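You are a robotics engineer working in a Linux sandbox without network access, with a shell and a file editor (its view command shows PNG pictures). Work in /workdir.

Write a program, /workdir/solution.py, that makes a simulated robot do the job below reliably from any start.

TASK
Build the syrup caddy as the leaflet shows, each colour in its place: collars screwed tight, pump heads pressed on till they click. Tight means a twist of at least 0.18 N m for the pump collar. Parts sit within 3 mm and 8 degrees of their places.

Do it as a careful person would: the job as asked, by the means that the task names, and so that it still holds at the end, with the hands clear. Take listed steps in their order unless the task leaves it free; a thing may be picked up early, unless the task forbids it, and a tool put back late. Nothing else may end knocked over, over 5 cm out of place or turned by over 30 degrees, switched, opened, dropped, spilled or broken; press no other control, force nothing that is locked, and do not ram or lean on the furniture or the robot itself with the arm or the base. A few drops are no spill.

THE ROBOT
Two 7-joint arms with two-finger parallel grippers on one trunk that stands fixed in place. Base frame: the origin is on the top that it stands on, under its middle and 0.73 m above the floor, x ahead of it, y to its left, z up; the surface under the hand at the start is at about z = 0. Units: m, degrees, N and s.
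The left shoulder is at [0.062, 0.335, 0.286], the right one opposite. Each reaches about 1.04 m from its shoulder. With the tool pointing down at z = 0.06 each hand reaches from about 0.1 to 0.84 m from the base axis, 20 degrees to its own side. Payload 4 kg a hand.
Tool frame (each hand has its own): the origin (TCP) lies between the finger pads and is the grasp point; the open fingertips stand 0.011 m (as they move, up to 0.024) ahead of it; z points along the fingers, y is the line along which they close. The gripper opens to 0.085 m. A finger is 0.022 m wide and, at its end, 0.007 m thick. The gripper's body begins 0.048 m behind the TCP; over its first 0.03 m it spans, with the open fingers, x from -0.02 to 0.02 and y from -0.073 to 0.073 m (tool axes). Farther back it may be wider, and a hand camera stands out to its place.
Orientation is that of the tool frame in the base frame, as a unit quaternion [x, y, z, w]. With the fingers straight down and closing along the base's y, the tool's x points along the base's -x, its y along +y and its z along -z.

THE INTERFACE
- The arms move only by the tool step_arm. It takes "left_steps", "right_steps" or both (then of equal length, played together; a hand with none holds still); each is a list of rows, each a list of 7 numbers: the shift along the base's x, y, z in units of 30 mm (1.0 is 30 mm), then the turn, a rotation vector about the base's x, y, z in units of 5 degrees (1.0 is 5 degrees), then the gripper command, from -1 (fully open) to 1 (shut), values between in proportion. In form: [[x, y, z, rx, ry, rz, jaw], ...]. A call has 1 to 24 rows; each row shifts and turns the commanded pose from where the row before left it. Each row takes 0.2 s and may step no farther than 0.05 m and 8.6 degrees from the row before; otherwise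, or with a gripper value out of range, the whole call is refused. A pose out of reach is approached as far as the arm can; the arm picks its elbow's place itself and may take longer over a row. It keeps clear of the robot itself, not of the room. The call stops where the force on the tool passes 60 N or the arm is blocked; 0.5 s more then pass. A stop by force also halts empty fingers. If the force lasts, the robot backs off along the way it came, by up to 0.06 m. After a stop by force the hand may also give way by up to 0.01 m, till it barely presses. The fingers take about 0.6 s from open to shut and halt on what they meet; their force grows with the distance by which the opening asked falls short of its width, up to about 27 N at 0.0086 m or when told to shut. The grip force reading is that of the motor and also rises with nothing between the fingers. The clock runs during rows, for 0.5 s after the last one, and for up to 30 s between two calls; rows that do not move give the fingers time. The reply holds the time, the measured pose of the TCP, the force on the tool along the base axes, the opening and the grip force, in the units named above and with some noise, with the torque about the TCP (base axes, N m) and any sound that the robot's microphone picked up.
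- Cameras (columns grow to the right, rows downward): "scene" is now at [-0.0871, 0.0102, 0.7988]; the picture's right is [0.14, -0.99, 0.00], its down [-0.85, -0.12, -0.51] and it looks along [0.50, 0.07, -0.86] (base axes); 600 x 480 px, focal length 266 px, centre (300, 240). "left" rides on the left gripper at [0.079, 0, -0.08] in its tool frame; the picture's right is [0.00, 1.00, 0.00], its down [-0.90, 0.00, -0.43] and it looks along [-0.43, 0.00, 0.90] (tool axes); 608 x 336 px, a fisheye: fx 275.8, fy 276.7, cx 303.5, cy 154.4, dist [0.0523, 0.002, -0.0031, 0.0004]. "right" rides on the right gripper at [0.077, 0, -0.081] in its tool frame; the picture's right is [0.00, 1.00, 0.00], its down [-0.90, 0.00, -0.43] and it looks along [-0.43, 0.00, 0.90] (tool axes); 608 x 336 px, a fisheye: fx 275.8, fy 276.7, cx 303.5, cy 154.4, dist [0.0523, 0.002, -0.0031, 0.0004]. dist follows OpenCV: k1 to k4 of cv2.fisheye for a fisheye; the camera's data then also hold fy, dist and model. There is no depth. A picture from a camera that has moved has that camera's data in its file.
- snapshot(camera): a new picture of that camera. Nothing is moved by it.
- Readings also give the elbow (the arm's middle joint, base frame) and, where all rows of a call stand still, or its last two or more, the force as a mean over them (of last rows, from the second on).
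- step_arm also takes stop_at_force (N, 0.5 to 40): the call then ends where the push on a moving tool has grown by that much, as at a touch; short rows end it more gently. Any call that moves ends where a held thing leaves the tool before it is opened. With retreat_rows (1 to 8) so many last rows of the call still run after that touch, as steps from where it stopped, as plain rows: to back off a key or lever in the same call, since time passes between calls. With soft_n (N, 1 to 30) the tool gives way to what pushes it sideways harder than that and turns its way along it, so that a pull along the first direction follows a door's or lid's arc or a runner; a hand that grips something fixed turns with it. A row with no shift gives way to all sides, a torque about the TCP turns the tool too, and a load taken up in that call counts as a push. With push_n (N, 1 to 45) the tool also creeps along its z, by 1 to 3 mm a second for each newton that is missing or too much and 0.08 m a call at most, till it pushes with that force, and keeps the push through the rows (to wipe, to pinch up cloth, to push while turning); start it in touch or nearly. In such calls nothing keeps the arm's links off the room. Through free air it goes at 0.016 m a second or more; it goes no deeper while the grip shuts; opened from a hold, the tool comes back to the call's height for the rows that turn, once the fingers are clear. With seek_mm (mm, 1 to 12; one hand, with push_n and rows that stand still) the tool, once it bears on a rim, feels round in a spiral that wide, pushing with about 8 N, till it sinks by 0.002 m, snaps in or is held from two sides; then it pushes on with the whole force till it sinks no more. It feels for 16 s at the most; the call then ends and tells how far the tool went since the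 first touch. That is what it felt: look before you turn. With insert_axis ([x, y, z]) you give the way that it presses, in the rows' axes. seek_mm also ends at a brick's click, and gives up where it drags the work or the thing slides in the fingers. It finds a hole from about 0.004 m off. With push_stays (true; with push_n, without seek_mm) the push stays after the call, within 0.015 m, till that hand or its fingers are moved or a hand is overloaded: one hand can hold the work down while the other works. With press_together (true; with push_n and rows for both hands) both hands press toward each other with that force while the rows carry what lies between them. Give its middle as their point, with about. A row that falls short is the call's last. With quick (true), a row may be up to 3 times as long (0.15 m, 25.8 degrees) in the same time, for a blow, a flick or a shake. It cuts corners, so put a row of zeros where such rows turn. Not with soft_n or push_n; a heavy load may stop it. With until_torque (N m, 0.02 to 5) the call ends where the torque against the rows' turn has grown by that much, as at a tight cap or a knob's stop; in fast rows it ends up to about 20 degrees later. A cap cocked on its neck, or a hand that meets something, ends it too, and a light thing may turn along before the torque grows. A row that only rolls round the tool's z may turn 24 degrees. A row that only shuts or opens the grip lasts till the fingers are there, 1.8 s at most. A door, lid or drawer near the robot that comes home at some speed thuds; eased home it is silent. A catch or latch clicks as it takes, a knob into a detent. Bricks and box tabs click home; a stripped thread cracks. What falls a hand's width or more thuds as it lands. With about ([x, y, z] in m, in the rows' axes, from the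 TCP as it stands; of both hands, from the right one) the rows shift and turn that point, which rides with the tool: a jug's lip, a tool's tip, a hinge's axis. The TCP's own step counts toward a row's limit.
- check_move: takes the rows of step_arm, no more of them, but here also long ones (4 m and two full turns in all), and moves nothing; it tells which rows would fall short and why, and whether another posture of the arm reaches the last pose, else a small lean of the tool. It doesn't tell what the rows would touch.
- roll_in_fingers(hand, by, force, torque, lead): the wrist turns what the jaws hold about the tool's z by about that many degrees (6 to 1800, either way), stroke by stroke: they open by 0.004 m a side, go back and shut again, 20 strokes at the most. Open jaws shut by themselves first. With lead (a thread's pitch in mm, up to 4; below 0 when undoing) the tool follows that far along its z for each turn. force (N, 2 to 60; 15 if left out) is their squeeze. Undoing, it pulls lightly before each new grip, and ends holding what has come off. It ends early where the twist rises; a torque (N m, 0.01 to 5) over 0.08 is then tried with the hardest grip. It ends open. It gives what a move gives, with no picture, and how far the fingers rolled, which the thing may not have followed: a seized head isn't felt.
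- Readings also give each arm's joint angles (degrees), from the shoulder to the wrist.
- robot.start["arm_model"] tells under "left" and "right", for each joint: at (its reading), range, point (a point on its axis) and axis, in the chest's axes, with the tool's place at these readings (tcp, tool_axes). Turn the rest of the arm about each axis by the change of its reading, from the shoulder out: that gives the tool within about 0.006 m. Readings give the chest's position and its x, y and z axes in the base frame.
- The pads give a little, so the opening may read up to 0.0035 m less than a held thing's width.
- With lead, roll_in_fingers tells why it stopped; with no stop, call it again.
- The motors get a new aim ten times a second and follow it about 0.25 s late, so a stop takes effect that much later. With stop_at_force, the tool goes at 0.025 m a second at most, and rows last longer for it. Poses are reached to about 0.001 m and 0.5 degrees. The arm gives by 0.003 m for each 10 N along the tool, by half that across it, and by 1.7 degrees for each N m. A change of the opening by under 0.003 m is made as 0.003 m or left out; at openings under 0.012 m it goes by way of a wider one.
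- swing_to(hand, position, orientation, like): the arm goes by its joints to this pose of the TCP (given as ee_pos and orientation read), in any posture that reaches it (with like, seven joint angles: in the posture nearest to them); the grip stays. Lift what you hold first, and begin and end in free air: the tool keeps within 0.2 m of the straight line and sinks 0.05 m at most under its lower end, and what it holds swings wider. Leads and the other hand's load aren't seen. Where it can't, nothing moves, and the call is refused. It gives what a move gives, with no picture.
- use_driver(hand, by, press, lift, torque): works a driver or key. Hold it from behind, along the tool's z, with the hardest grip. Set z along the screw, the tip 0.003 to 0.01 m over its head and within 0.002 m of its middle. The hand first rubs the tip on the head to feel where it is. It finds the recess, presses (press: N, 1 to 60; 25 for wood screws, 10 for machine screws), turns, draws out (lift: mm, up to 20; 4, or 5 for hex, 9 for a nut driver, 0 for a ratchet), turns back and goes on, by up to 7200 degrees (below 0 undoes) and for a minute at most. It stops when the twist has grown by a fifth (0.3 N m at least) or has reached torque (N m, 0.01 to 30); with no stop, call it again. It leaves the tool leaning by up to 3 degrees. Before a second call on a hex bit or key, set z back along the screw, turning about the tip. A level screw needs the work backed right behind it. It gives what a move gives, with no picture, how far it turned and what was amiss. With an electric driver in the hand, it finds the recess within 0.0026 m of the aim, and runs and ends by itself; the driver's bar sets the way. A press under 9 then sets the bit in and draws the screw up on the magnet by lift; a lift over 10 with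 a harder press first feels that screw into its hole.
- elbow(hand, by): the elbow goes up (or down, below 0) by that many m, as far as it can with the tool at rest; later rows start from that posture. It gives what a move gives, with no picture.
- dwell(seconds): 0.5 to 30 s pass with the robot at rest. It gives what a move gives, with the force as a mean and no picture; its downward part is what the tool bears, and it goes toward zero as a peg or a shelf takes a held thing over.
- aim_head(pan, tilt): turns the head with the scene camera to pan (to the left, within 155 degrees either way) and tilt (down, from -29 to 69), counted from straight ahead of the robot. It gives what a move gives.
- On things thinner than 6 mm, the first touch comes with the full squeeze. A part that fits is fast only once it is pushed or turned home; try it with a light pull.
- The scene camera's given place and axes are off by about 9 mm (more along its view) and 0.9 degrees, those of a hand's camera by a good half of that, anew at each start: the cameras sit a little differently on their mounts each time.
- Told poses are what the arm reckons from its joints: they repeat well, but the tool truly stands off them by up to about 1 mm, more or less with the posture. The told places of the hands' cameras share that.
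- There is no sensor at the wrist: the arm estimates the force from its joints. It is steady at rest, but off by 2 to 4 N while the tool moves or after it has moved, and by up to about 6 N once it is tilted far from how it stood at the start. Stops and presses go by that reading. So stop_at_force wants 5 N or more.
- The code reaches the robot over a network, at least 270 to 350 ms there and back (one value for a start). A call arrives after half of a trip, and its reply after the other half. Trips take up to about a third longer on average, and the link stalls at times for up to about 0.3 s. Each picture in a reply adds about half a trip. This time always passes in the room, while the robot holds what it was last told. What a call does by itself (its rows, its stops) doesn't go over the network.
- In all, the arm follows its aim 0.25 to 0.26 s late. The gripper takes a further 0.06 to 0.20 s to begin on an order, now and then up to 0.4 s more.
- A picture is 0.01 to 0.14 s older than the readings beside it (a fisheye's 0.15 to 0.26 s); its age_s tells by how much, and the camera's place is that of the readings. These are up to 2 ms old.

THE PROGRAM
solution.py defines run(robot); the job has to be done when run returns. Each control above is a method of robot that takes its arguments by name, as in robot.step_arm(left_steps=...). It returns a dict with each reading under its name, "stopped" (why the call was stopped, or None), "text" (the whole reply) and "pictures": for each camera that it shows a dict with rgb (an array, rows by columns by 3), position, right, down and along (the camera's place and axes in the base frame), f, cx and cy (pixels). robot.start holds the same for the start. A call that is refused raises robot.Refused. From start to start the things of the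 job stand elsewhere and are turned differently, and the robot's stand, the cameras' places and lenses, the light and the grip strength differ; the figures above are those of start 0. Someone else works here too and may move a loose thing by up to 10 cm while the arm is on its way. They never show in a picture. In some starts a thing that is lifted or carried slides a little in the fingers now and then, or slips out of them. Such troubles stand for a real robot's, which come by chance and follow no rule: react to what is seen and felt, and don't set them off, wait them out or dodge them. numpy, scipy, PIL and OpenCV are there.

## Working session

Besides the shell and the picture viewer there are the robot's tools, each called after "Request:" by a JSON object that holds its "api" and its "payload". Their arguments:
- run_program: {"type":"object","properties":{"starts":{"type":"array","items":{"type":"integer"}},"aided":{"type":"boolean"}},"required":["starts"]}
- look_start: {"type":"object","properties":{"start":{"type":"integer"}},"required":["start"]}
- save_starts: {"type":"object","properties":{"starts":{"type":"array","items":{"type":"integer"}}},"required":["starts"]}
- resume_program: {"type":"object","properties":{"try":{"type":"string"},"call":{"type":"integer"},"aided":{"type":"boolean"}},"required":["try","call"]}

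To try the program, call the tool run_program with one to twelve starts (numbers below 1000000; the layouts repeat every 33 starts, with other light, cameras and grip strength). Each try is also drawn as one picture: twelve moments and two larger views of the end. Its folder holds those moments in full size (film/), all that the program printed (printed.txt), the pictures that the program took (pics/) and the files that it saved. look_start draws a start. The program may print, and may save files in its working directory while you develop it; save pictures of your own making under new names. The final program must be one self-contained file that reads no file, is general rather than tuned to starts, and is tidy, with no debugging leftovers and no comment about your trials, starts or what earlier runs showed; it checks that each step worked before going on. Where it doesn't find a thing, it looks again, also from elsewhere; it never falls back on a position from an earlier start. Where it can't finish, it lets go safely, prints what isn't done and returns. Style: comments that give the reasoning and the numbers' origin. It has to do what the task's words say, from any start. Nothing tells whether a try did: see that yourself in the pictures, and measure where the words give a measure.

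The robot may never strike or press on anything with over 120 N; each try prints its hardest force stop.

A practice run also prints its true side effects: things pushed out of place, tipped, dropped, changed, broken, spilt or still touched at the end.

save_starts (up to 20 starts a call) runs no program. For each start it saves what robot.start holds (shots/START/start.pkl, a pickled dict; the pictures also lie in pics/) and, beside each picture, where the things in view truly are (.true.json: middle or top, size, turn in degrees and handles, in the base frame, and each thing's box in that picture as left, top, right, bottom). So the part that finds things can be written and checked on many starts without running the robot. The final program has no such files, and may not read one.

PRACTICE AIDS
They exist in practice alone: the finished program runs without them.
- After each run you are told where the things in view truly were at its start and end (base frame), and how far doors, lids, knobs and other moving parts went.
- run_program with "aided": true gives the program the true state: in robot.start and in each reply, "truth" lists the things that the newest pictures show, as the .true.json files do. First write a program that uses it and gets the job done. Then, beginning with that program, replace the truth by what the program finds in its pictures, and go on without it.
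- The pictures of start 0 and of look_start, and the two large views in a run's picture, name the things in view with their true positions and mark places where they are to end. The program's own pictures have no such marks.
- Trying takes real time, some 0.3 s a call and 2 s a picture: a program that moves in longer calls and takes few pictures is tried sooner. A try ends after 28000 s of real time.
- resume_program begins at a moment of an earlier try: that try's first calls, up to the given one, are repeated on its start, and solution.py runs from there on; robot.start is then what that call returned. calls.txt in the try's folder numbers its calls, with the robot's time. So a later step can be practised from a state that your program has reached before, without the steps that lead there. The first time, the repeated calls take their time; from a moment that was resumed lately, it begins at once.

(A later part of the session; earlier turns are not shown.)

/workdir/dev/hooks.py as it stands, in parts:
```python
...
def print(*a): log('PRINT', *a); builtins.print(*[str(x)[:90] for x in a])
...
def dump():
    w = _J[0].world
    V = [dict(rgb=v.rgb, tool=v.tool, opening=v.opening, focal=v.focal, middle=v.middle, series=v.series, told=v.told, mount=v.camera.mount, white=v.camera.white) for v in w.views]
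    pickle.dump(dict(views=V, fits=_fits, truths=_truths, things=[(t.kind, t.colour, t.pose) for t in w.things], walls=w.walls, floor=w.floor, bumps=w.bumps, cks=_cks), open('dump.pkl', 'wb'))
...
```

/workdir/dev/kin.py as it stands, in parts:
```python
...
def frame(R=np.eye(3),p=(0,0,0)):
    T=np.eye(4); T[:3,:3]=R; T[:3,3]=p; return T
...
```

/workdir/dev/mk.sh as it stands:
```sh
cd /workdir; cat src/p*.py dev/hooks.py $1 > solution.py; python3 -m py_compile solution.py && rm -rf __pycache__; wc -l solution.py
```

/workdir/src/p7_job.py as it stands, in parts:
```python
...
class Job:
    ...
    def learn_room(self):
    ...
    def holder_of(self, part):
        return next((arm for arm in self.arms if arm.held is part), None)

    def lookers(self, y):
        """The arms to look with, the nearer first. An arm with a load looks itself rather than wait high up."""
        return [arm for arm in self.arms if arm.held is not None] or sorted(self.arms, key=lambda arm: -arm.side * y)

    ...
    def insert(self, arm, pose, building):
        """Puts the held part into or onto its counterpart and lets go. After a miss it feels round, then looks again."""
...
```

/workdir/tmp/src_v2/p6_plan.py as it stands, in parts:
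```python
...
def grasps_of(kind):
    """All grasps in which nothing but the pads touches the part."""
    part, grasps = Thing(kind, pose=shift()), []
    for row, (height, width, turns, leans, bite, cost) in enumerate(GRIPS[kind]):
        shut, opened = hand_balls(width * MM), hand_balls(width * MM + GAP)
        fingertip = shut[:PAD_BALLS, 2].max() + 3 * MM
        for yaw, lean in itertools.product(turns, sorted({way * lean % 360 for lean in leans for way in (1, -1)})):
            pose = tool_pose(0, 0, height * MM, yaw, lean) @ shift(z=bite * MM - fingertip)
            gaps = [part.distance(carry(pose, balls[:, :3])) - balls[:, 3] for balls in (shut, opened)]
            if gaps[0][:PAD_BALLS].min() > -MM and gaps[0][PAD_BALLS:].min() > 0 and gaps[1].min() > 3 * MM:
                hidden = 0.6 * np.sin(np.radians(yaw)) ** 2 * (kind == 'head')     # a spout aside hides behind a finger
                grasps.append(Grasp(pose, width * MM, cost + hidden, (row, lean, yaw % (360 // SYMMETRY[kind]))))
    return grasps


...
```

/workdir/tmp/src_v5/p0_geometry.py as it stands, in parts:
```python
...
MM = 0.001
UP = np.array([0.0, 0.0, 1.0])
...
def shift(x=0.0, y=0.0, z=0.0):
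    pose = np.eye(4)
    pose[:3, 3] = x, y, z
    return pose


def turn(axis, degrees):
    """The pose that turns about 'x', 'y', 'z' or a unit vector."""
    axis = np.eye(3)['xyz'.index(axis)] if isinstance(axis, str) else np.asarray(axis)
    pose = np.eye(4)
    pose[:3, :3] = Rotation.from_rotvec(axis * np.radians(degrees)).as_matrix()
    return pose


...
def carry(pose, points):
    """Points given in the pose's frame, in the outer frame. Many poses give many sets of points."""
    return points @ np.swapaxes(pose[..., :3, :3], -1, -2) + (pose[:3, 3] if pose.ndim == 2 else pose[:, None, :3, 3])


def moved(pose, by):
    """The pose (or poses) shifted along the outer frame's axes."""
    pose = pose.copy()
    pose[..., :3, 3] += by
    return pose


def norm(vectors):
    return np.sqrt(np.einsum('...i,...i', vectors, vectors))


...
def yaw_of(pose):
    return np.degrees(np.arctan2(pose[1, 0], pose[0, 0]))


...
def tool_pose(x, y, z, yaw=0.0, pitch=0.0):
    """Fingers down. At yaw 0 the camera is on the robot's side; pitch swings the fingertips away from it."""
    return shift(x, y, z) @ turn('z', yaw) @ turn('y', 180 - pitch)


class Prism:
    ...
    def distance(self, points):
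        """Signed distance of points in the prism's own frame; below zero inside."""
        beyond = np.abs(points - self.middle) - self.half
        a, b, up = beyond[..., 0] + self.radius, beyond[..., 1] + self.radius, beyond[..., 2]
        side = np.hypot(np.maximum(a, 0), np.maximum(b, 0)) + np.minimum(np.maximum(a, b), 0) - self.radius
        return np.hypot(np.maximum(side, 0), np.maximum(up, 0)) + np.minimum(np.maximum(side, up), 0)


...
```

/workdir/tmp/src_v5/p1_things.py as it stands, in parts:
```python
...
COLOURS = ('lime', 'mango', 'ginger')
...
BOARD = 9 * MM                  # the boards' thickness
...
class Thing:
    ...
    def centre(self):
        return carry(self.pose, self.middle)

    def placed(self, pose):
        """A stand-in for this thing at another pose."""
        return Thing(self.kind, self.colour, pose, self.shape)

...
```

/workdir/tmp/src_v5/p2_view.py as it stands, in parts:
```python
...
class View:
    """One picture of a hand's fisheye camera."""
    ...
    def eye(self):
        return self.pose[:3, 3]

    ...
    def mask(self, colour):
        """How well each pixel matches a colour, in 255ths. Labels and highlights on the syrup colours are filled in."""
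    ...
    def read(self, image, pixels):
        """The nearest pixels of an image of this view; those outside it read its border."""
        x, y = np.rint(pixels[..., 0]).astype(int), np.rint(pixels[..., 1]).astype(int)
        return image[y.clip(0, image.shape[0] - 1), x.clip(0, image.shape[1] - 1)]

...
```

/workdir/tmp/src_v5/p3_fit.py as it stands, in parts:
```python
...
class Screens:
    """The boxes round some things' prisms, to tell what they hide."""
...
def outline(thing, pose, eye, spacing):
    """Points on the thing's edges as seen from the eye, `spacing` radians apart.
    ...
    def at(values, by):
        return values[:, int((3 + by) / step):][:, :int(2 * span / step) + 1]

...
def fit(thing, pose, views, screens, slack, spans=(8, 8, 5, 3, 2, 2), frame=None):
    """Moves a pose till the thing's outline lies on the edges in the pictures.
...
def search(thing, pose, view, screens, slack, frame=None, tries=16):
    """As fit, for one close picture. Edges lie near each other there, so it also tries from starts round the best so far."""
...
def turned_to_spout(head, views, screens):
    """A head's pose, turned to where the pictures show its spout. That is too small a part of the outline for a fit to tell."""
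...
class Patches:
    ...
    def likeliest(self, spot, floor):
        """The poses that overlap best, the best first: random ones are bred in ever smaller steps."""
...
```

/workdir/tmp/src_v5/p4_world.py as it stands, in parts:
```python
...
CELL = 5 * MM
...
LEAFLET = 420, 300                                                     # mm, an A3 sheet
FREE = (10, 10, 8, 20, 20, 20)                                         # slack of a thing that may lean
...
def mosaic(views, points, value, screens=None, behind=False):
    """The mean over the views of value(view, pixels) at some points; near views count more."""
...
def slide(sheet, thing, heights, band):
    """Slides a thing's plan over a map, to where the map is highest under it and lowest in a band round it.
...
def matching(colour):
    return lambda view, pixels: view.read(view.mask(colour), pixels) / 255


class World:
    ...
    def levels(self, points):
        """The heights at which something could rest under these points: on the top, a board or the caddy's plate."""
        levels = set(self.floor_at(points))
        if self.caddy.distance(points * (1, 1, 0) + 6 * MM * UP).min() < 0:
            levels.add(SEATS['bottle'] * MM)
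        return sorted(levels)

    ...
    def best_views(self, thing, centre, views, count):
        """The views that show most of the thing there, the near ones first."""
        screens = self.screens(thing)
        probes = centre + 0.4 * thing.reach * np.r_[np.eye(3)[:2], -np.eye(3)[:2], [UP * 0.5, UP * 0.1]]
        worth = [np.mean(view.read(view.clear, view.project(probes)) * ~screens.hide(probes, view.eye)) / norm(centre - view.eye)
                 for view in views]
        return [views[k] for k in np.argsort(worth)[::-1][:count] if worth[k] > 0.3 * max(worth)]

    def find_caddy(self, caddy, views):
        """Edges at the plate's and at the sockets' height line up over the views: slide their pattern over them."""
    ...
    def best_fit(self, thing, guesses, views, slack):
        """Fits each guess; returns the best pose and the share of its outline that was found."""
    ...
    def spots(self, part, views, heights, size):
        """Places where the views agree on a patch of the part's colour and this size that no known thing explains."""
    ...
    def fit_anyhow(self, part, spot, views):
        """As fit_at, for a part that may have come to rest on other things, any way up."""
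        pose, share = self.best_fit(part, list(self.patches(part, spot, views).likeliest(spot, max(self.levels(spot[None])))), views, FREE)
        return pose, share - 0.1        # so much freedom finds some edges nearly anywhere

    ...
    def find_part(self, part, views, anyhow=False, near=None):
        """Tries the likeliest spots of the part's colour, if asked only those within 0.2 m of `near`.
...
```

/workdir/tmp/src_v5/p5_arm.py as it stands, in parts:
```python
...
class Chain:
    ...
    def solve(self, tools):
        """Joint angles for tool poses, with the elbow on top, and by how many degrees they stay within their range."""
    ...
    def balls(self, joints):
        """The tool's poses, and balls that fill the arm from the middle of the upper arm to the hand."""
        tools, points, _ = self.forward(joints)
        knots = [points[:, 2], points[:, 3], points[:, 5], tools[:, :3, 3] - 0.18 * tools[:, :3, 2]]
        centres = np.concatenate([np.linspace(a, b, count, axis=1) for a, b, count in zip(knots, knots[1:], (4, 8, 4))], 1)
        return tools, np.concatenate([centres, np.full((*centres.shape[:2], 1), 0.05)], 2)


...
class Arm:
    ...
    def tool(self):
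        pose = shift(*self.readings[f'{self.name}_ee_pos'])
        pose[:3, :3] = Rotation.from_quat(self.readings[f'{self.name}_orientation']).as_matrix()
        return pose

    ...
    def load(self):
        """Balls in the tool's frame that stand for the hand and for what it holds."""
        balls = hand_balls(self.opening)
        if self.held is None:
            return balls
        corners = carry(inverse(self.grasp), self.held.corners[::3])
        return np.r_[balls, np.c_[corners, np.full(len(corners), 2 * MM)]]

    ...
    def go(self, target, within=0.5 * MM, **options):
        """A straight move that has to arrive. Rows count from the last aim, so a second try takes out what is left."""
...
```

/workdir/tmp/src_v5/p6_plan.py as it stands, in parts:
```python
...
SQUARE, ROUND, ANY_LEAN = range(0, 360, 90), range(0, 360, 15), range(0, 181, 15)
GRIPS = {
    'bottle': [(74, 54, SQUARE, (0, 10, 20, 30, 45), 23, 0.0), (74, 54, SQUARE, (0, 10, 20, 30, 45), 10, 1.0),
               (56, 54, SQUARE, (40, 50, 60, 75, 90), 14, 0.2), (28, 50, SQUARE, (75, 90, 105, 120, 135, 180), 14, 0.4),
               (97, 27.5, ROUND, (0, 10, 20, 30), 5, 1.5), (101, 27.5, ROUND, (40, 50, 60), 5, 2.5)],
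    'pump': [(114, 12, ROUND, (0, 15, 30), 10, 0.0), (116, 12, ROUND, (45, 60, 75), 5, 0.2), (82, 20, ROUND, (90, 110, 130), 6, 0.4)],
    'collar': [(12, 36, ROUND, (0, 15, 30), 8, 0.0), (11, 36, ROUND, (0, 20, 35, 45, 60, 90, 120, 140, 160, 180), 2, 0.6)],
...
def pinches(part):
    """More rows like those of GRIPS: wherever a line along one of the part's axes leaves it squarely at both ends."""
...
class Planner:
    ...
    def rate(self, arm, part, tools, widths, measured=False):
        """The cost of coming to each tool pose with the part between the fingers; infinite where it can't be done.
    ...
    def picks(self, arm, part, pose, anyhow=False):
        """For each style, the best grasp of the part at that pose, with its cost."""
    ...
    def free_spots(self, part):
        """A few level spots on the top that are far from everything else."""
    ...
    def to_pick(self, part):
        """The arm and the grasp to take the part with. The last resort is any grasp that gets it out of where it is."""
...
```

```bash
cd /workdir && cat > dev/wrap.py <<'EOF'
"""wrap lines over 120 columns without changing the AST"""
import ast,glob,io,tokenize
W=120
def step(src,skip):
    lines=src.split('\n'); toks=list(tokenize.generate_tokens(io.StringIO(src).readline))
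    for n,line in enumerate(lines,1):
        if len(line)<=W or line in skip: continue
        stack=[]; cands=[]; prev=None; comment=None; fs=0
        for t in toks:
            if t.start[0]>n: break
            name=tokenize.tok_name[t.type]
            if t.start[0]==n and not fs and prev is not None and prev.end[0]==n:
                if t.type==tokenize.COMMENT: comment=t
                elif stack:
                    rank=0 if t.string=='for' else 1 if t.string in('if','or','and') else 2 if prev.string==',' else 3 if t.string in('+','-','|','&') and line[t.start[1]+1]==' ' else 4 if t.string in('*','/','@') and line[t.start[1]+1]==' ' else None
                    if rank is not None: cands.append((len(stack),rank,t.start[1],stack[-1]))
            if name=='FSTRING_START': fs+=1
            elif name=='FSTRING_END': fs-=1
            elif t.type==tokenize.OP and not fs:
                if t.string in '([{': stack.append(t.end[1])
                elif t.string in ')]}': stack.pop()
            prev=t
        ind=len(line)-len(line.lstrip())
        if comment and len(line[:comment.start[1]].rstrip())<=W:
            code=line[:comment.start[1]].rstrip()
            if len(code)+2+len(comment.string)<=W: lines[n-1]=code+'  '+comment.string
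            else:
                c=comment.string[2:]; lines[n-1:n]=[' '*ind+'# '+c[0].upper()+c[1:]+'.',code]
            return '\n'.join(lines)
        ok=[(d,r,-c,i) for d,r,c,i in cands if c-1<=W and i+len(line)-c<=W and c>i+8]
        if not ok: skip.add(line); continue
        d,r,c,i=min(ok); c=-c
        lines[n-1:n]=[line[:c].rstrip(),' '*i+line[c:]]
        return '\n'.join(lines)
for f in sorted(glob.glob('/workdir/src/p*.py')):
    src=old=open(f).read(); skip=set()
    while (new:=step(src,skip)): src=new
    assert ast.dump(ast.parse(src))==ast.dump(ast.parse(old)),f
    open(f,'w').write(src)
EOF
rm -rf tmp/src_pre; cp -r src tmp/src_pre; python3 dev/wrap.py; diff -U0 -r tmp/src_pre src | grep '^+' | cut -c2- | sed 's/^++.*src\//== /' ; echo ------; awk 'length>120{print FILENAME":"FNR": "$0}' src/p*.py
```

```text
== p1_things.py	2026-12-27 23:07:21.811166095 +0000
    'bottle': [Prism(0, 75.5, 50.5, 50.5, 7.5), Prism(75.5, 89, 50.5, 50.5, 7.5, top=(27, 27, 13.5)),
               Prism(89, 106, 27.5)],
    'head': [Prism(0, 13, 21.5), Prism(13, 21, 28), Prism(21, 23, 28, top=(24.5, 24.5, 12.25)),
             Prism(14.5, 20, 30, 7, x=25)],
              + [(Prism(42, 69.5, 37 * abs(y), 37 * abs(x), x=25 * x, y=25 * y), (x, y, 0))
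                 for x, y in ((1, 0), (0, 1), (-1, 0), (0, -1))],
== p3_fit.py	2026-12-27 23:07:22.079549406 +0000
    rims = [rim for rim, way in RIMS.get(thing.kind, ())
            if pose[:3, :3] @ way @ unit(eye - carry(pose, rim.middle)) > 0.2]
        strength = (0.3 + 0.7 * inside) * (1 - outside) * (contrast
                                                           + 0.2 * (span > 3) * (at(match, -1) - at(match, 1)).clip(0))
        pose[:3, :3], pose[:3, 3] = spin @ pose[:3, :3], spin @ (pose[:3, 3]
                                                                 - centre) + centre + axes @ (step * scale)[:3]
        best = max(best, fit(thing, start, [view], screens, slack, (12, 8, 5, 5, 3, 2)[2 * (k >= tries / 2):], frame),
                   key=lambda found: found[1])
    along = np.maximum(match[..., 2], 0.7 * match[..., 1:4].max(-1))  # a highlight may leave only its edges coloured
    normals = unit(part.distance(chosen[:, None] + cell * np.eye(3))
                   - part.distance(chosen[:, None] - cell * np.eye(3)))
            pro, contra = np.einsum('ijk,ij->ki', cv2.GaussianBlur(sheet, (0, 0), blur)[cells[..., 0], cells[..., 1]],
                                    areas)
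== p4_world.py	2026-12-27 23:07:22.584701799 +0000
        return Screens([thing for thing in self.things if thing is not part and thing.colour == part.colour
                        and part.colour in COLOURS], 2 * MM)
            rgb = np.concatenate([view.read(view.rgb, pixels)[view.read(view.clear, pixels) > 0]
                                  for view, pixels in shots])
        foot = foot @ shift((-340 + LEAFLET[0] / 2
                             + 2 * np.argmax(np.convolve(paper, np.ones(LEAFLET[0] // 2), 'valid'))) * MM)
            score, pose = max((slide(sheet, Thing('board', pose=turn('z', yaw)), [BOARD / 2], (0, 0.025))
                               for yaw in range(-90, 90, 2)),
        cloth = ndimage.binary_fill_holes(ndimage.binary_closing(ndimage.binary_opening(cloth > 0.5, np.ones((2, 2))),
                                                                 iterations=2))
        self.bumps = ndimage.grey_dilation(np.maximum(self.floor,
                                                      (ndimage.distance_transform_edt(cloth) * CELL).clip(0, 0.03)), 3)
        i, j = (np.rint((points[..., k] - axis[0]) / CELL).astype(int).clip(0, len(axis) - 1)
                for k, axis in enumerate((XS, YS)))
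        worth = [np.mean(view.read(view.clear, view.project(probes)) * ~screens.hide(probes, view.eye))
                 / norm(centre - view.eye)
            sheet = mosaic(views, points, edges, Screens([self.leaflet])) * mosaic(views, points,
                                                                                   matching('grey')).clip(0.1, 0.5)
                free &= thing.distance(places) > (10 * MM if thing.colour in (colour, '')
                                                  and colour not in COLOURS else 0)
        block = mosaic(self.best_views(part, spot, views, 7), corner + cell * grid(*[np.arange(37)] * 3),
                       matching(part.colour)) ** 2
        inside, shell = (some[::len(some) // 60 + 1]
                         for some in (probes[depth < 0.2 * cell], probes[np.abs(depth - 3 * cell) < cell / 2]))
            starts.append(shift(*centre[:2], part.middle[2] + BOARD / 2) @ lean @ turn('z', yaw_of(pose))
                          @ shift(*-part.middle))
        heights, size = {'bottle': ((0.03, 0.05), 0.07), 'plate': ((0.012, 0.035), 0.04)}.get(part.kind,
                                                                                              ((0.016,), 0.035))
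        spots = [spot for spot in self.spots(part, views, heights, size) if near is None
                 or norm((spot - near)[:2]) < 0.2][:4]
        tries = [(self.fit_at, spot, 0.5) for spot in spots] + [(self.fit_anyhow, spot, 0.4)
                                                                for spot in spots[:2] if anyhow]
        guesses = [slide(sheet, pump.placed(turn('z', yaw) @ rest), np.arange(3, 16, 3) * MM, (7 * MM, 15 * MM))
                   for yaw in range(0, 360, 6)]
        peaks = np.flatnonzero((scores == ndimage.maximum_filter1d(scores, 5, mode='wrap'))
                               & (scores > 0.5 * scores.max()))
        fits = [self.best_fit(pump, [moved(pose, self.floor_at(carry(pose, pump.middle)) * UP)], views, FLAT)
                for pose in poses]
== p5_arm.py	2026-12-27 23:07:22.715943693 +0000
        pan, lift = np.arctan2(y, x), np.arctan2(np.hypot(x, y), z) - np.arctan2(fore * np.sin(bend),
                                                                                 upper + fore * np.cos(bend))
                                    way * np.arccos(wrist[:, 2, 2].clip(-1, 1)),
                                    np.arctan2(way * wrist[:, 2, 1], -way * wrist[:, 2, 0])]
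            joints = joints + (rates @ np.linalg.solve(rates.swapaxes(1, 2) @ rates + 1e-5 * np.eye(6),
                                                       error[..., None]))[..., 0]
        centres = np.concatenate([np.linspace(a, b, count, axis=1) for a, b, count in zip(knots, knots[1:], (4, 8, 4))],
                                 1)
    return np.concatenate([carry(poses, balls[..., :3]),
                           np.broadcast_to(balls[..., 3:], (len(poses), balls.shape[-2], 1))], 2)
        self.park = tool_pose(0.35, 0.31 * self.side, 0.66, 180, -35)  # so high that the other arm can work under it
            if norm(target[:3, 3]
                    - self.tool[:3, 3]) < within and np.abs(target - self.tool).max() < max(0.006, 5 * within):
        obstacles = [thing for thing in self.world.things
                     if thing is not self.held] + self.other.outline(self.other.joints)
== p6_plan.py	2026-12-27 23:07:22.914514680 +0000
    'pump': [(114, 12, ROUND, (0, 15, 30), 10, 0.0), (116, 12, ROUND, (45, 60, 75), 5, 0.2),
             (82, 20, ROUND, (90, 110, 130), 6, 0.4)],
    'collar': [(12, 36, ROUND, (0, 15, 30), 8, 0.0),
               (11, 36, ROUND, (0, 20, 35, 45, 60, 90, 120, 140, 160, 180), 2, 0.6)],
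                for leans, bite,
                cost in (((90,), -1, 1.5), ((70, 110), -5, 2.5), ((50, 130), -9, 3.0), ((0, 25, 155, 180), 0, 2.0))]],
    for row, (height, width, turns, leans, bite, cost,
              *frame) in enumerate(GRIPS[kind] + list(pinches(part) if anyhow else ())):
            pose = (frame[0]
                    if frame else shift()) @ tool_pose(0, 0, height * MM, yaw, lean) @ shift(z=bite * MM - fingertip)
        costs = self.rate(arm, part, pose @ np.array([grasp.pose for grasp in grasps]),
                          np.array([grasp.width for grasp in grasps]))
        worth = np.where((np.ptp(floor, axis=1) == 0) & (space > 0.05),
                         space.clip(None, 0.08) * 3 - norm(spots - (0.25, 0, 0)), -9)
        tools = np.concatenate([moved(turned, spot + np.outer(heights, UP)) for spot in self.free_spots(part)]
                               or [turned])
                best = [min(old, (cost + known[number] + 1.5 + 0.2 * number, pose), key=lambda end: end[0])
                        for old, (cost, pose) in zip(best, ends)]
            poses += [shift(*spot) @ turn('z', yaw) @ rest
                      for yaw in range(0, 360, 30) if norm((spot - part.centre)[:2]) > 0.03]
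                    plans += [(first + second, arm, grasp, way, target)
                              for (first, grasp), (second, target) in zip(own, ends)]
            return self.best(part, [(arm, *rated) for arm in self.arms
                                    for rated in self.picks(arm, part, part.pose)])[:2]
            choices = [(arm, *rated) for arm in self.arms if self.bold
                       for rated in self.picks(arm, part, part.pose, True)]
== p7_job.py	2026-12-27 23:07:23.295355811 +0000
        found = [world.find_caddy(thing, views)
                 if thing is world.caddy else world.find_part(thing, views, anyhow, near)]
            found += [world.fit_standing(thing, foot, views)
                      for foot in feet if norm((foot - thing.pose)[:2, 3]) < 0.06]
                probes = carry(part.pose, np.concatenate([part.middle + out * (part.corners - part.middle)
                                                          for out in (0.5, 0.85)]))
                if norm(part.centre - view.eye) < 0.35 and shown.mean() > 0.7 and view.read(view.mask(part.colour),
                                                                                            pixels[shown]).mean() < 15:
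            tools = np.array([tool_pose(0, 0, 0, yaw, pitch) for yaw in range(0, 360, 20)
                              for pitch in (-20, 0, 15, 30)])
        for count, surveyor in enumerate([None, None, *self.lookers(0 if thing.pose is None else thing.pose[1, 3]),
                                          None]):
            other, better = max([(other, better)]
                                + [search(part, start, view, bare, slack, arm.tool, 2) for start in starts],
            pose, share = fit(part, turned_to_spout(part.placed(pose), [view], bare), [view], bare,
                              (0.3, 0.3, 0.3, 0.3, 0.3, 4), (3, 2), arm.tool)
        # If it has only just been found, this picture merely shows too little of it.
        elif view.number > caddy.found + 3:
        stayed, rose = (sum(fit(part, moved(part.pose, by), [view], screens, (1, 1, 1, 1, 1, 1), (3, 3, 2, 2))[1]
                            for part in below)
        tools = spins(head.pose, 24) @ tool_pose(0, 0, 0.023 + 0.024)  # the head's height and the fingertips' reach
        costs = sum(self.planner.rate(arm, head, pose @ np.array([grasp.pose for grasp in grasps]),
                                      np.full(len(grasps), 28 * MM))
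                share = max(fit(part, part.pose, [view], world.screens(part), (3, 3, 1, 1, 1, 3), (5, 3, 2, 2))[1]
                            for view in views)
------
src/p3_fit.py:181:     """As fit, for one close picture. Edges lie near each other there, so it also tries from starts round the best so far."""
src/p3_fit.py:194:     """A head's pose, turned to where the pictures show its spout. That is too small a part of the outline for a fit to tell."""
src/p3_fit.py:283:             brood[..., :3, :3] = Rotation.from_rotvec((1 if number else 2) * steps[..., 3:].reshape(-1, 3)).as_matrix().reshape(*steps.shape[:2], 3, 3) @ brood[..., :3, :3]
src/p4_world.py:295:         pose, share = self.best_fit(part, list(self.patches(part, spot, views).likeliest(spot, max(self.levels(spot[None])))), views, FREE)
src/p6_plan.py:60:                     yield 0, width, (0, 180), ANY_LEAN, bite, cost + norm(middle - part.middle) / 0.02, shift(*middle) @ frame
src/p6_plan.py:65:     """All grasps in which nothing but the pads touches the part; with `anyhow`, also those that only serve to fish it out."""
src/p6_plan.py:215:         """For each grasp, the cost of laying the part down in the open, where more grasps reach it, and its pose there."""
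src/p6_plan.py:254:         """From (arm, cost so far, grasp) choices, the cheapest (arm, grasp, way on, its target); plain ways come first."""
src/p7_job.py:122:             if part.sure and not part.built and part.kind != 'pump' and not self.holder_of(part) and view.number > part.found + 2:
src/p7_job.py:370:         """Puts the held part into or onto its counterpart and lets go. After a miss it feels round, then looks again."""
```

```bash
cd /workdir && python3 - <<'EOF'
import sys,re; sys.path.insert(0,'dev')
def sub(f,*pairs):
    """whitespace-insensitive, unique replacement; the new text replaces from the first non-blank of old"""
    p='/workdir/src/'+f; s=open(p).read()
    for old,new in zip(pairs[::2],pairs[1::2]):
        rx=r'\s+'.join(map(re.escape,old.split())); m=list(re.finditer(rx,s))
        assert len(m)==1,(len(m),old)
        s=s[:m[0].start()]+new+s[m[0].end():]
    open(p,'w').write(s)
sub('p3_fit.py',
"strength = (0.3 + 0.7 * inside) * (1 - outside) * (contrast + 0.2 * (span > 3) * (at(match, -1) - at(match, 1)).clip(0))",
"""fading = 0.2 * (span > 3) * (at(match, -1) - at(match, 1)).clip(0)
        strength = (0.3 + 0.7 * inside) * (1 - outside) * (contrast + fading)""",
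"pose[:3, :3], pose[:3, 3] = spin @ pose[:3, :3], spin @ (pose[:3, 3] - centre) + centre + axes @ (step * scale)[:3]",
"""pose[:3, :3] = spin @ pose[:3, :3]
        pose[:3, 3] = spin @ (pose[:3, 3] - centre) + centre + axes @ (step * scale)[:3]""",
"best = max(best, fit(thing, start, [view], screens, slack, (12, 8, 5, 5, 3, 2)[2 * (k >= tries / 2):], frame), key=lambda found: found[1])",
"""spans = (12, 8, 5, 5, 3, 2) if k < tries / 2 else (5, 5, 3, 2)
        best = max(best, fit(thing, start, [view], screens, slack, spans, frame), key=lambda found: found[1])""",
"pro, contra = np.einsum('ijk,ij->ki', cv2.GaussianBlur(sheet, (0, 0), blur)[cells[..., 0], cells[..., 1]], areas)",
"""blurred = cv2.GaussianBlur(sheet, (0, 0), blur)
            pro, contra = np.einsum('ijk,ij->ki', blurred[cells[..., 0], cells[..., 1]], areas)""",
'"""As fit, for one close picture. Edges lie near each other there, so it also tries from starts round the best so far."""',
'"""As fit, for one close picture. Edges lie near each other there, so it also tries poses round the best so far."""',
'"""A head\'s pose, turned to where the pictures show its spout. That is too small a part of the outline for a fit to tell."""',
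'"""A head\'s pose, turned to where the pictures show its spout, which is too small for a fit to tell."""',
"brood[..., :3, :3] = Rotation.from_rotvec((1 if number else 2) * steps[..., 3:].reshape(-1, 3)).as_matrix().reshape(*steps.shape[:2], 3, 3) @ brood[..., :3, :3]",
"""turns = Rotation.from_rotvec((1 if number else 2) * steps[..., 3:].reshape(-1, 3)).as_matrix()
            brood[..., :3, :3] = turns.reshape(*steps.shape[:2], 3, 3) @ brood[..., :3, :3]""",
'''axes of `frame` (the base's if left out). Returns the pose and the share of the outline that was found. """''',
'''axes of `frame` (the base's if left out). `spans` are the pixels searched to each side, round by round.
    Returns the pose and the share of the outline that was found. A thing in plain view gives 0.5 to 0.8, one
    that is half hidden or shaded about 0.3, and chance up to 0.2: the limits on shares below follow from that.
    """''')
sub('p4_world.py',
"return Screens([thing for thing in self.things if thing is not part and thing.colour == part.colour and part.colour in COLOURS], 2 * MM)",
"""others = [thing for thing in self.things if thing is not part and thing.colour == part.colour]
        return Screens(others if part.colour in COLOURS else [], 2 * MM)""",
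"foot = foot @ shift((-340 + LEAFLET[0] / 2 + 2 * np.argmax(np.convolve(paper, np.ones(LEAFLET[0] // 2), 'valid'))) * MM)",
"""left = -340 + 2 * np.argmax(np.convolve(paper, np.ones(LEAFLET[0] // 2), 'valid'))
        foot = foot @ shift((left + LEAFLET[0] / 2) * MM)""",
"score, pose = max((slide(sheet, Thing('board', pose=turn('z', yaw)), [BOARD / 2], (0, 0.025)) for yaw in range(-90, 90, 2)), key=lambda found: found[0])",
"""score, pose = max((slide(sheet, Thing('board', pose=turn('z', yaw)), [BOARD / 2], (0, 0.025))
                               for yaw in range(-90, 90, 2)), key=lambda found: found[0])""",
"""cloth = ndimage.binary_fill_holes(ndimage.binary_closing(ndimage.binary_opening(cloth > 0.5, np.ones((2, 2))), iterations=2))
 self.bumps = ndimage.grey_dilation(np.maximum(self.floor, (ndimage.distance_transform_edt(cloth) * CELL).clip(0, 0.03)), 3)""",
"""cloth = ndimage.binary_closing(ndimage.binary_opening(cloth > 0.5, np.ones((2, 2))), iterations=2)
        heap = (ndimage.distance_transform_edt(ndimage.binary_fill_holes(cloth)) * CELL).clip(0, 0.03)
        self.bumps = ndimage.grey_dilation(np.maximum(self.floor, heap), 3)""",
"/ norm(centre - view.eye) for view in views]", "/ norm(centre - view.eye) for view in views]",
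"sheet = mosaic(views, points, edges, Screens([self.leaflet])) * mosaic(views, points, matching('grey')).clip(0.1, 0.5)",
"""grey = mosaic(views, points, matching('grey')).clip(0.1, 0.5)
            sheet = mosaic(views, points, edges, Screens([self.leaflet])) * grey""",
"free &= thing.distance(places) > (10 * MM if thing.colour in (colour, '') and colour not in COLOURS else 0)",
"""confusable = thing.colour in (colour, '') and colour not in COLOURS
                free &= thing.distance(places) > 10 * MM * confusable""",
"starts.append(shift(*centre[:2], part.middle[2] + BOARD / 2) @ lean @ turn('z', yaw_of(pose)) @ shift(*-part.middle))",
"""middle = shift(*centre[:2], part.middle[2] + BOARD / 2)
            starts.append(middle @ lean @ turn('z', yaw_of(pose)) @ shift(*-part.middle))""",
"heights, size = {'bottle': ((0.03, 0.05), 0.07), 'plate': ((0.012, 0.035), 0.04)}.get(part.kind, ((0.016,), 0.035))",
"""# The heights at which a kind shows its colour, standing or lying, and how wide that patch is.
        patches = {'bottle': ((0.03, 0.05), 0.07), 'plate': ((0.012, 0.035), 0.04)}
        heights, size = patches.get(part.kind, ((0.016,), 0.035))""",
"spots = [spot for spot in self.spots(part, views, heights, size) if near is None or norm((spot - near)[:2]) < 0.2][:4]",
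"""spots = [spot for spot in self.spots(part, views, heights, size)
                 if near is None or norm((spot - near)[:2]) < 0.2][:4]""",
"tries = [(self.fit_at, spot, 0.5) for spot in spots] + [(self.fit_anyhow, spot, 0.4) for spot in spots[:2] if anyhow]",
"""tries = [(self.fit_at, spot, 0.5) for spot in spots]
        tries += [(self.fit_anyhow, spot, 0.4) for spot in spots[:2] if anyhow]""",
"pose, share = self.best_fit(part, list(self.patches(part, spot, views).likeliest(spot, max(self.levels(spot[None])))), views, FREE)",
"""guesses = self.patches(part, spot, views).likeliest(spot, max(self.levels(spot[None])))
        pose, share = self.best_fit(part, list(guesses), views, FREE)""")
sub('p5_arm.py',
"pan, lift = np.arctan2(y, x), np.arctan2(np.hypot(x, y), z) - np.arctan2(fore * np.sin(bend), upper + fore * np.cos(bend))",
"""pan = np.arctan2(y, x)
        lift = np.arctan2(np.hypot(x, y), z) - np.arctan2(fore * np.sin(bend), upper + fore * np.cos(bend))""",
"joints = joints + (rates @ np.linalg.solve(rates.swapaxes(1, 2) @ rates + 1e-5 * np.eye(6), error[..., None]))[..., 0]",
"""damped = rates.swapaxes(1, 2) @ rates + 1e-5 * np.eye(6)
            joints = joints + (rates @ np.linalg.solve(damped, error[..., None]))[..., 0]""",
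"centres = np.concatenate([np.linspace(a, b, count, axis=1) for a, b, count in zip(knots, knots[1:], (4, 8, 4))], 1)",
"""links = [np.linspace(a, b, count, axis=1) for a, b, count in zip(knots, knots[1:], (4, 8, 4))]
        centres = np.concatenate(links, 1)""",
"return np.concatenate([carry(poses, balls[..., :3]), np.broadcast_to(balls[..., 3:], (len(poses), balls.shape[-2], 1))], 2)",
"""radii = np.broadcast_to(balls[..., 3:], (len(poses), balls.shape[-2], 1))
    return np.concatenate([carry(poses, balls[..., :3]), radii], 2)""",
"if norm(target[:3, 3] - self.tool[:3, 3]) < within and np.abs(target - self.tool).max() < max(0.006, 5 * within):",
"""off = target - self.tool
            if norm(off[:3, 3]) < within and np.abs(off).max() < max(0.006, 5 * within):    # 0.006 is 0.35 degrees""",
"obstacles = [thing for thing in self.world.things if thing is not self.held] + self.other.outline(self.other.joints)",
"""obstacles = [thing for thing in self.world.things if thing is not self.held]
        obstacles += self.other.outline(self.other.joints)""")
sub('p6_plan.py',
"for leans, bite, cost in (((90,), -1, 1.5), ((70, 110), -5, 2.5), ((50, 130), -9, 3.0), ((0, 25, 155, 180), 0, 2.0))]],",
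"""for leans, bite, cost in (((90,), -1, 1.5), ((70, 110), -5, 2.5), ((50, 130), -9, 3.0),
                                          ((0, 25, 155, 180), 0, 2.0))]],""",
"for row, (height, width, turns, leans, bite, cost, *frame) in enumerate(GRIPS[kind] + list(pinches(part) if anyhow else ())):",
"""rows = GRIPS[kind] + list(pinches(part) if anyhow else ())
    for row, (height, width, turns, leans, bite, cost, *frame) in enumerate(rows):""",
"pose = (frame[0] if frame else shift()) @ tool_pose(0, 0, height * MM, yaw, lean) @ shift(z=bite * MM - fingertip)",
"""pose = tool_pose(0, 0, height * MM, yaw, lean) @ shift(z=bite * MM - fingertip)
            pose = frame[0] @ pose if frame else pose""",
"yield 0, width, (0, 180), ANY_LEAN, bite, cost + norm(middle - part.middle) / 0.02, shift(*middle) @ frame",
"""lever = norm(middle - part.middle) / 0.02       # far from its middle, the part may swing
                    yield 0, width, (0, 180), ANY_LEAN, bite, cost + lever, shift(*middle) @ frame""",
'"""All grasps in which nothing but the pads touches the part; with `anyhow`, also those that only serve to fish it out."""',
'"""All grasps in which only the pads touch the part; with `anyhow`, also those that just serve to fish it out."""',
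'"""For each grasp, the cost of laying the part down in the open, where more grasps reach it, and its pose there."""',
'"""For each grasp, the cost of laying the part in the open, where more grasps reach it, and its pose there."""',
'"""From (arm, cost so far, grasp) choices, the cheapest (arm, grasp, way on, its target); plain ways come first."""',
'"""Of (arm, cost so far, grasp) choices, the cheapest (arm, grasp, way on, target); plain ways come first."""',
"tools = np.concatenate([moved(turned, spot + np.outer(heights, UP)) for spot in self.free_spots(part)] or [turned])",
"""spots = self.free_spots(part)
        tools = np.concatenate([moved(turned, spot + np.outer(heights, UP)) for spot in spots] or [turned])""",
"return self.best(part, [(arm, *rated) for arm in self.arms for rated in self.picks(arm, part, part.pose)])[:2]",
"""choices = [(arm, *rated) for arm in self.arms for rated in self.picks(arm, part, part.pose)]
            return self.best(part, choices)[:2]""")
sub('p7_job.py',
"found = [world.find_caddy(thing, views) if thing is world.caddy else world.find_part(thing, views, anyhow, near)]",
"""found = [world.find_caddy(thing, views) if thing is world.caddy
                 else world.find_part(thing, views, anyhow, near)]""",
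"""if part.sure and not part.built and part.kind != 'pump' and not self.holder_of(part) and view.number > part.found + 2:
 probes = carry(part.pose, np.concatenate([part.middle + out * (part.corners - part.middle) for out in (0.5, 0.85)]))""",
"""loose = part.sure and not part.built and not self.holder_of(part)
            if loose and part.kind != 'pump' and view.number > part.found + 2:      # a pump is too thin to tell
                inside = [part.middle + out * (part.corners - part.middle) for out in (0.5, 0.85)]
                probes = carry(part.pose, np.concatenate(inside))""",
"if norm(part.centre - view.eye) < 0.35 and shown.mean() > 0.7 and view.read(view.mask(part.colour), pixels[shown]).mean() < 15:",
"""in_plain_view = norm(part.centre - view.eye) < 0.35 and shown.mean() > 0.7
                if in_plain_view and view.read(view.mask(part.colour), pixels[shown]).mean() < 15:""",
"tools = np.array([tool_pose(0, 0, 0, yaw, pitch) for yaw in range(0, 360, 20) for pitch in (-20, 0, 15, 30)])",
"""tools = np.array([tool_pose(0, 0, 0, yaw, pitch)
                              for yaw in range(0, 360, 20) for pitch in (-20, 0, 15, 30)])""",
"for count, surveyor in enumerate([None, None, *self.lookers(0 if thing.pose is None else thing.pose[1, 3]), None]):",
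"""surveyors = self.lookers(0 if thing.pose is None else thing.pose[1, 3])
        for count, surveyor in enumerate([None, None, *surveyors, None]):""",
"other, better = max([(other, better)] + [search(part, start, view, bare, slack, arm.tool, 2) for start in starts], key=lambda one: one[1])",
"""others = [search(part, start, view, bare, slack, arm.tool, 2) for start in starts]
            other, better = max([(other, better)] + others, key=lambda one: one[1])""",
"pose, share = fit(part, turned_to_spout(part.placed(pose), [view], bare), [view], bare, (0.3, 0.3, 0.3, 0.3, 0.3, 4), (3, 2), arm.tool)",
"""pose = turned_to_spout(part.placed(pose), [view], bare)
            pose, share = fit(part, pose, [view], bare, (0.3, 0.3, 0.3, 0.3, 0.3, 4), (3, 2), arm.tool)""",
"# If it has only just been found, this picture merely shows too little of it. elif view.number > caddy.found + 3:",
"elif view.number > caddy.found + 3:     # if it has only just been found, this picture shows too little of it",
"""stayed, rose = (sum(fit(part, moved(part.pose, by), [view], screens, (1, 1, 1, 1, 1, 1), (3, 3, 2, 2))[1] for part in below) for by in (0 * lift, lift))""",
"""stayed, rose = (sum(fit(part, moved(part.pose, by), [view], screens, (1, 1, 1, 1, 1, 1), (3, 3, 2, 2))[1]
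                            for part in below) for by in (0 * lift, lift))""",
"costs = sum(self.planner.rate(arm, head, pose @ np.array([grasp.pose for grasp in grasps]), np.full(len(grasps), 28 * MM)) for pose in (head.pose, goal))",
"""tools, widths = np.array([grasp.pose for grasp in grasps]), np.array([grasp.width for grasp in grasps])
        costs = sum(self.planner.rate(arm, head, pose @ tools, widths) for pose in (head.pose, goal))""",
'"""Puts the held part into or onto its counterpart and lets go. After a miss it feels round, then looks again."""',
'"""Puts the held part into or onto its counterpart and lets go. On a miss it feels round, then looks again."""')
EOF
awk 'length>120{print FILENAME":"FNR": "$0}' src/p*.py; cat src/p*.py | python3 -c "import ast,sys;ast.parse(sys.stdin.read())"; cat tmp/two.sh; tail -n 25 tmp/s5.py | cut -c1-200
```

```text
export OMP_NUM_THREADS=1 OPENBLAS_NUM_THREADS=1
python3 $1 0 1 2 4 5 6 8 11 > tmp/o1 2>&1 & python3 $1 12 13 15 20 24 27 29 30 > tmp/o2 2>&1; wait; cat tmp/o1 tmp/o2
import sys; sys.path.insert(0,'/workdir/dev')
from off import *
ims=[];E={}
for n in [int(a) for a in sys.argv[1:]] or sorted(RUNS):
    V,sp=views_of(n); W=World(); W.views=V; t=time.time()
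    W.read_leaflet(sp); W.map_room()
    c=Thing('caddy','metal'); c.pose,sh=W.find_caddy(c,V); W.things.append(c); W.caddy=c; t=time.time()
    parts=[Thing('bottle',k) for k in COLOURS]+[Thing('pump','white') for k in COLOURS]+[Thing('head',k) for k in COLOURS]+[Thing('plate',k) for k in COLOURS]+[Thing('collar','black') for k in COLOURS
    out=[]
    for p in parts:
        p.pose,sh=W.find_part(p,V)
        if p.pose is None: out.append(f'{p} NONE'); continue
        W.things.append(p)
        if p.kind=='pump': W.things.append(Thing('tube','grey',p.pose.copy()))
        if p.kind=='plate': W.things.append(Thing('stand','black',p.pose.copy()))
        e,dy,ti,tt=err(p,ALLT[n]); E.setdefault(p.kind,[]).append(np.r_[e,dy,ti-tt,sh])
        if norm(e)>5.5 or abs(dy)>8 or abs(ti-tt)>10:
            out.append(f'{p} e{e.round(0)} dy{dy:.0f} tilt {ti:.0f}/{tt} sh{sh:.2f}')
            for v in W.best_views(p,p.centre,V,2): im=crop(v,p,W,k=3,r=35) if p.kind!='bottle' else crop(v,p,W,k=1,r=105); cv2.putText(im,f'{n} {p}',(2,12),0,.45,(255,255,0)); ims.append(im)
    print(n,round(time.time()-t,1),' | '.join(out))
for k in E: A=np.array(E[k]); print(k,'med',np.median(A,0).round(2),'mad',np.median(abs(A-np.median(A,0)),0).round(2),'min share',np.sort(A[:,5])[:4].round(2))
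```

```bash
cd /workdir && cat src/p*.py > tmp/final.py && cat tmp/src_v5/p*.py > tmp/old5.py && cat > tmp/lint.py <<'EOF'
import ast,builtins,symtable,sys,re
src=open('/workdir/tmp/final.py').read(); top=symtable.symtable(src,'f','exec')
G={s.get_name() for s in top.get_symbols() if s.is_assigned() or s.is_imported() or s.is_namespace()}
used=set()
def walk(t):
    for s in t.get_symbols():
        if s.is_global() and s.is_referenced():
            used.add(s.get_name())
            if s.get_name() not in G and not hasattr(builtins,s.get_name()): print('undefined',t.get_name(),s.get_name())
        if t.get_type()=='function' and s.is_local() and not s.is_referenced() and s.get_name() not in('_','self','.0') and not any(c.lookup(s.get_name()).is_free() for c in t.get_children() if s.get_name() in c.get_identifiers()): print('unused local',t.get_name(),s.get_name())
    for c in t.get_children(): walk(c)
walk(top); print('unused globals',G-used)
for n in ast.walk(ast.parse(src)):
    if isinstance(n,ast.FunctionDef) and len(re.findall(r'\b'+n.name+r'\b',src))<2: print('unused def',n.name)
print([l for l in src.split('\n') if re.search(r'#.*\b(starts?|trial|runs?|tried|layout|debug)\b',l)])
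EOF
python3 tmp/lint.py; cat > tmp/eq.py <<'EOF'
import sys; sys.path.insert(0,'/workdir/dev'); sys.path.insert(0,'/workdir/tmp')
import importlib,pickle,numpy as np,time
sys.dont_write_bytecode=True
m=importlib.import_module(sys.argv[1]); out=[]
class R:
    class Refused(Exception): pass
for run in ('020_start145','020_start169'):
    D=pickle.load(open(f'/workdir/runs/{run}/dump.pkl','rb')); r=R(); r.start=pickle.load(open('/workdir/shots/%d/start.pkl'%(int(run[9:])%33),'rb'))
    j=m.Job(r); V=[]
    for i,d in enumerate(D['views'][:18]):
        v=m.View.__new__(m.View); v.number=i; v.__dict__.update({k:d[k] for k in('tool','opening','rgb','focal','middle','series','told')}); v.camera=j.arms[i//9].camera; v._clear=None; v._masks={}; V.append(v)
    j.world.views=V; j.survey=lambda arm,aside=0:V[:9] if arm.name=='left' else V[9:]; j.find_missing=lambda:None; j.learn_room()
    for a in j.arms: a.readings[a.name+'_joint angles']=np.degrees(a.chain.solve(a.park[None])[0][0])
    out+=[t.pose for t in j.world.things]+[j.world.bumps,np.array(j.world.walls)]
    for p in j.parts[6:]:
        arm,g=j.planner.to_pick(p); out.append(g.pose)
    p=j.parts[9]; out.append(j.world.fit_anyhow(p,p.centre,V)[0]); out.append(m.search(p,p.pose,j.world.best_views(p,p.centre,V,1)[0],m.Screens([]),m.SLID)[0])
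pickle.dump(out,open(f'/workdir/tmp/eq_{sys.argv[1]}.pkl','wb'))
EOF
export OMP_NUM_THREADS=1; python3 tmp/eq.py old5 & python3 tmp/eq.py final; wait; python3 -c "
import pickle,numpy as np
a,b=(pickle.load(open(f'/workdir/tmp/eq_{n}.pkl','rb')) for n in('old5','final')); print(len(a),len(b),max(np.abs(x-y).max() for x,y in zip(a,b)))"
```

```text
unused local distance local
unused local link across
unused local link radius
unused local __init__ grow
unused local outline beside
unused local screens without
unused local read_leaflet panel
unused local read_leaflet back
unused local read_leaflet top
unused local skyline held
unused local best_views screens
unused local best_views probes
unused local spots views
unused local spots alike
unused local guesses height
unused local find_part anyhow
unused local find_part near
unused local empty_holders others
unused local find_lying sheet
unused local travel obstacles
unused local spins pose
unused local direct steepest
unused local free_spots part
unused local cleared spot
unused local __init__ readings
unused local study_leaflet aside
unused local look_at screens
unused local measure_held pads
unused globals {'run'}
unused def __post_init__
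unused def __str__
["SOCKET_Y, SLOT_Y = 16, -40      # mm from the caddy's middle; x runs to the right as seen from the slots", "SYMMETRY = {'bottle': 4, 'pump': 24, 'collar': 24, 'head': 1, 'plate': 2}   # round parts are tried every 15 degrees", "HOLDERS = {'pump': 'tube', 'plate': 'stand'}    # what these parts stand in at the start"]
80 80 0.0
```

```bash
cd /workdir && sh dev/mk.sh && cp -r src tmp/src_v6
```

```text
2376 solution.py
```

Request:
{"api": "run_program", "payload": {"starts": [146,136], "aided": true}}

```text
start 146: the program ran to its end; ended at 1441 s after 483 calls; force stops 0; side effects: none; picture: runs/021_start146/film.png
truly, at the start (base frame, m): syrup caddy middle [0.374, -0.012, 0.023], turned -92.0 degrees; lime pump bottle middle [0.259, 0.44, 0.053], turned 149.0 degrees; syrup pump middle [0.304, -0.215, 0.078], turned -90.0 degrees; lime name plate middle [0.39, -0.334, 0.027], turned -90.0 degrees; mango pump bottle middle [0.159, 0.35, 0.053], turned -75.0 degrees; syrup pump middle [0.39, -0.215, 0.078], turned -90.0 degrees; mango name plate middle [0.476, -0.334, 0.027], turned -90.0 degrees; ginger pump bottle middle [0.441, 0.354, 0.062], turned 94.0 degrees; syrup pump middle [0.476, -0.215, 0.078], turned -90.0 degrees; ginger name plate middle [0.304, -0.334, 0.027], turned -90.0 degrees; pump collar middle [0.256, -0.108, 0.011], turned 23.0 degrees; pump head middle [0.598, -0.25, 0.012], turned 148.0 degrees; pump collar middle [0.301, 0.349, 0.02], turned 116.0 degrees; pump head middle [0.458, -0.423, 0.012], turned -91.0 degrees; pump collar middle [0.386, 0.172, 0.015], turned -54.0 degrees; pump head middle [0.389, -0.272, 0.021], turned -90.0 degrees
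truly, at the end (base frame, m): syrup caddy middle [0.374, -0.012, 0.023], turned -92.0 degrees; lime pump bottle middle [0.394, 0.075, 0.066], turned 178.0 degrees; syrup pump middle [0.387, -0.101, 0.092], turned -107.0 degrees; lime name plate middle [0.338, 0.077, 0.031], turned 87.0 degrees; mango pump bottle middle [0.391, -0.013, 0.066], turned -92.0 degrees; syrup pump middle [0.39, -0.013, 0.092], turned -79.0 degrees; mango name plate middle [0.334, -0.011, 0.031], turned 87.0 degrees; ginger pump bottle middle [0.387, -0.101, 0.066], turned 88.0 degrees; syrup pump middle [0.394, 0.075, 0.092], turned -28.0 degrees; ginger name plate middle [0.331, -0.098, 0.031], turned 87.0 degrees; pump collar middle [0.387, -0.101, 0.116], turned 83.0 degrees; pump head middle [0.381, 0.076, 0.162], turned -94.0 degrees; pump collar middle [0.394, 0.075, 0.116], turned 138.0 degrees; pump head middle [0.377, -0.012, 0.162], turned -92.0 degrees; pump collar middle [0.391, -0.013, 0.116], turned -104.0 degrees; pump head middle [0.374, -0.1, 0.162], turned -93.0 degrees
The caddy is built.

start 136: the program ran to its end; ended at 1556 s after 517 calls; force stops 0; side effects: none; picture: runs/021_start136/film.png
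truly, at the start (base frame, m): syrup caddy middle [0.352, -0.049, 0.023], turned -86.0 degrees; lime pump bottle middle [0.411, 0.202, 0.062], turned -157.0 degrees; syrup pump middle [0.258, -0.255, 0.078], turned -92.0 degrees; lime name plate middle [0.341, -0.377, 0.027], turned -92.0 degrees; mango pump bottle middle [0.386, 0.386, 0.053], turned -62.0 degrees; syrup pump middle [0.344, -0.258, 0.078], turned -92.0 degrees; mango name plate middle [0.427, -0.379, 0.027], turned -92.0 degrees; ginger pump bottle middle [0.178, 0.321, 0.059], turned -50.0 degrees; syrup pump middle [0.43, -0.26, 0.078], turned -92.0 degrees; ginger name plate middle [0.255, -0.374, 0.027], turned -92.0 degrees; pump collar middle [0.235, -0.021, 0.011], turned 1.0 degrees; pump head middle [0.172, -0.44, 0.012], turned -140.0 degrees; pump collar middle [0.222, 0.4, 0.011], turned 73.0 degrees; pump head middle [0.319, -0.465, 0.012], turned 176.0 degrees; pump collar middle [0.51, 0.289, 0.011], turned 128.0 degrees; pump head middle [0.342, -0.315, 0.021], turned -92.0 degrees
truly, at the end (base frame, m): syrup caddy middle [0.351, -0.048, 0.023], turned -86.0 degrees; lime pump bottle middle [0.362, 0.041, 0.066], turned -176.0 degrees; syrup pump middle [0.368, -0.047, 0.092], turned -12.0 degrees; lime name plate middle [0.305, 0.037, 0.031], turned 93.0 degrees; mango pump bottle middle [0.367, -0.047, 0.066], turned -86.0 degrees; syrup pump middle [0.374, -0.135, 0.092], turned -116.0 degrees; mango name plate middle [0.311, -0.051, 0.031], turned 94.0 degrees; ginger pump bottle middle [0.373, -0.135, 0.066], turned 94.0 degrees; syrup pump middle [0.361, 0.041, 0.092], turned -30.0 degrees; ginger name plate middle [0.317, -0.138, 0.031], turned 93.0 degrees; pump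 collar middle [0.373, -0.135, 0.116], turned 174.0 degrees; pump head middle [0.349, 0.039, 0.162], turned -81.0 degrees; pump collar middle [0.367, -0.047, 0.116], turned 42.0 degrees; pump head middle [0.355, -0.048, 0.162], turned -86.0 degrees; pump collar middle [0.362, 0.041, 0.116], turned 129.0 degrees; pump head middle [0.361, -0.136, 0.162], turned -86.0 degrees
The caddy is built.
```

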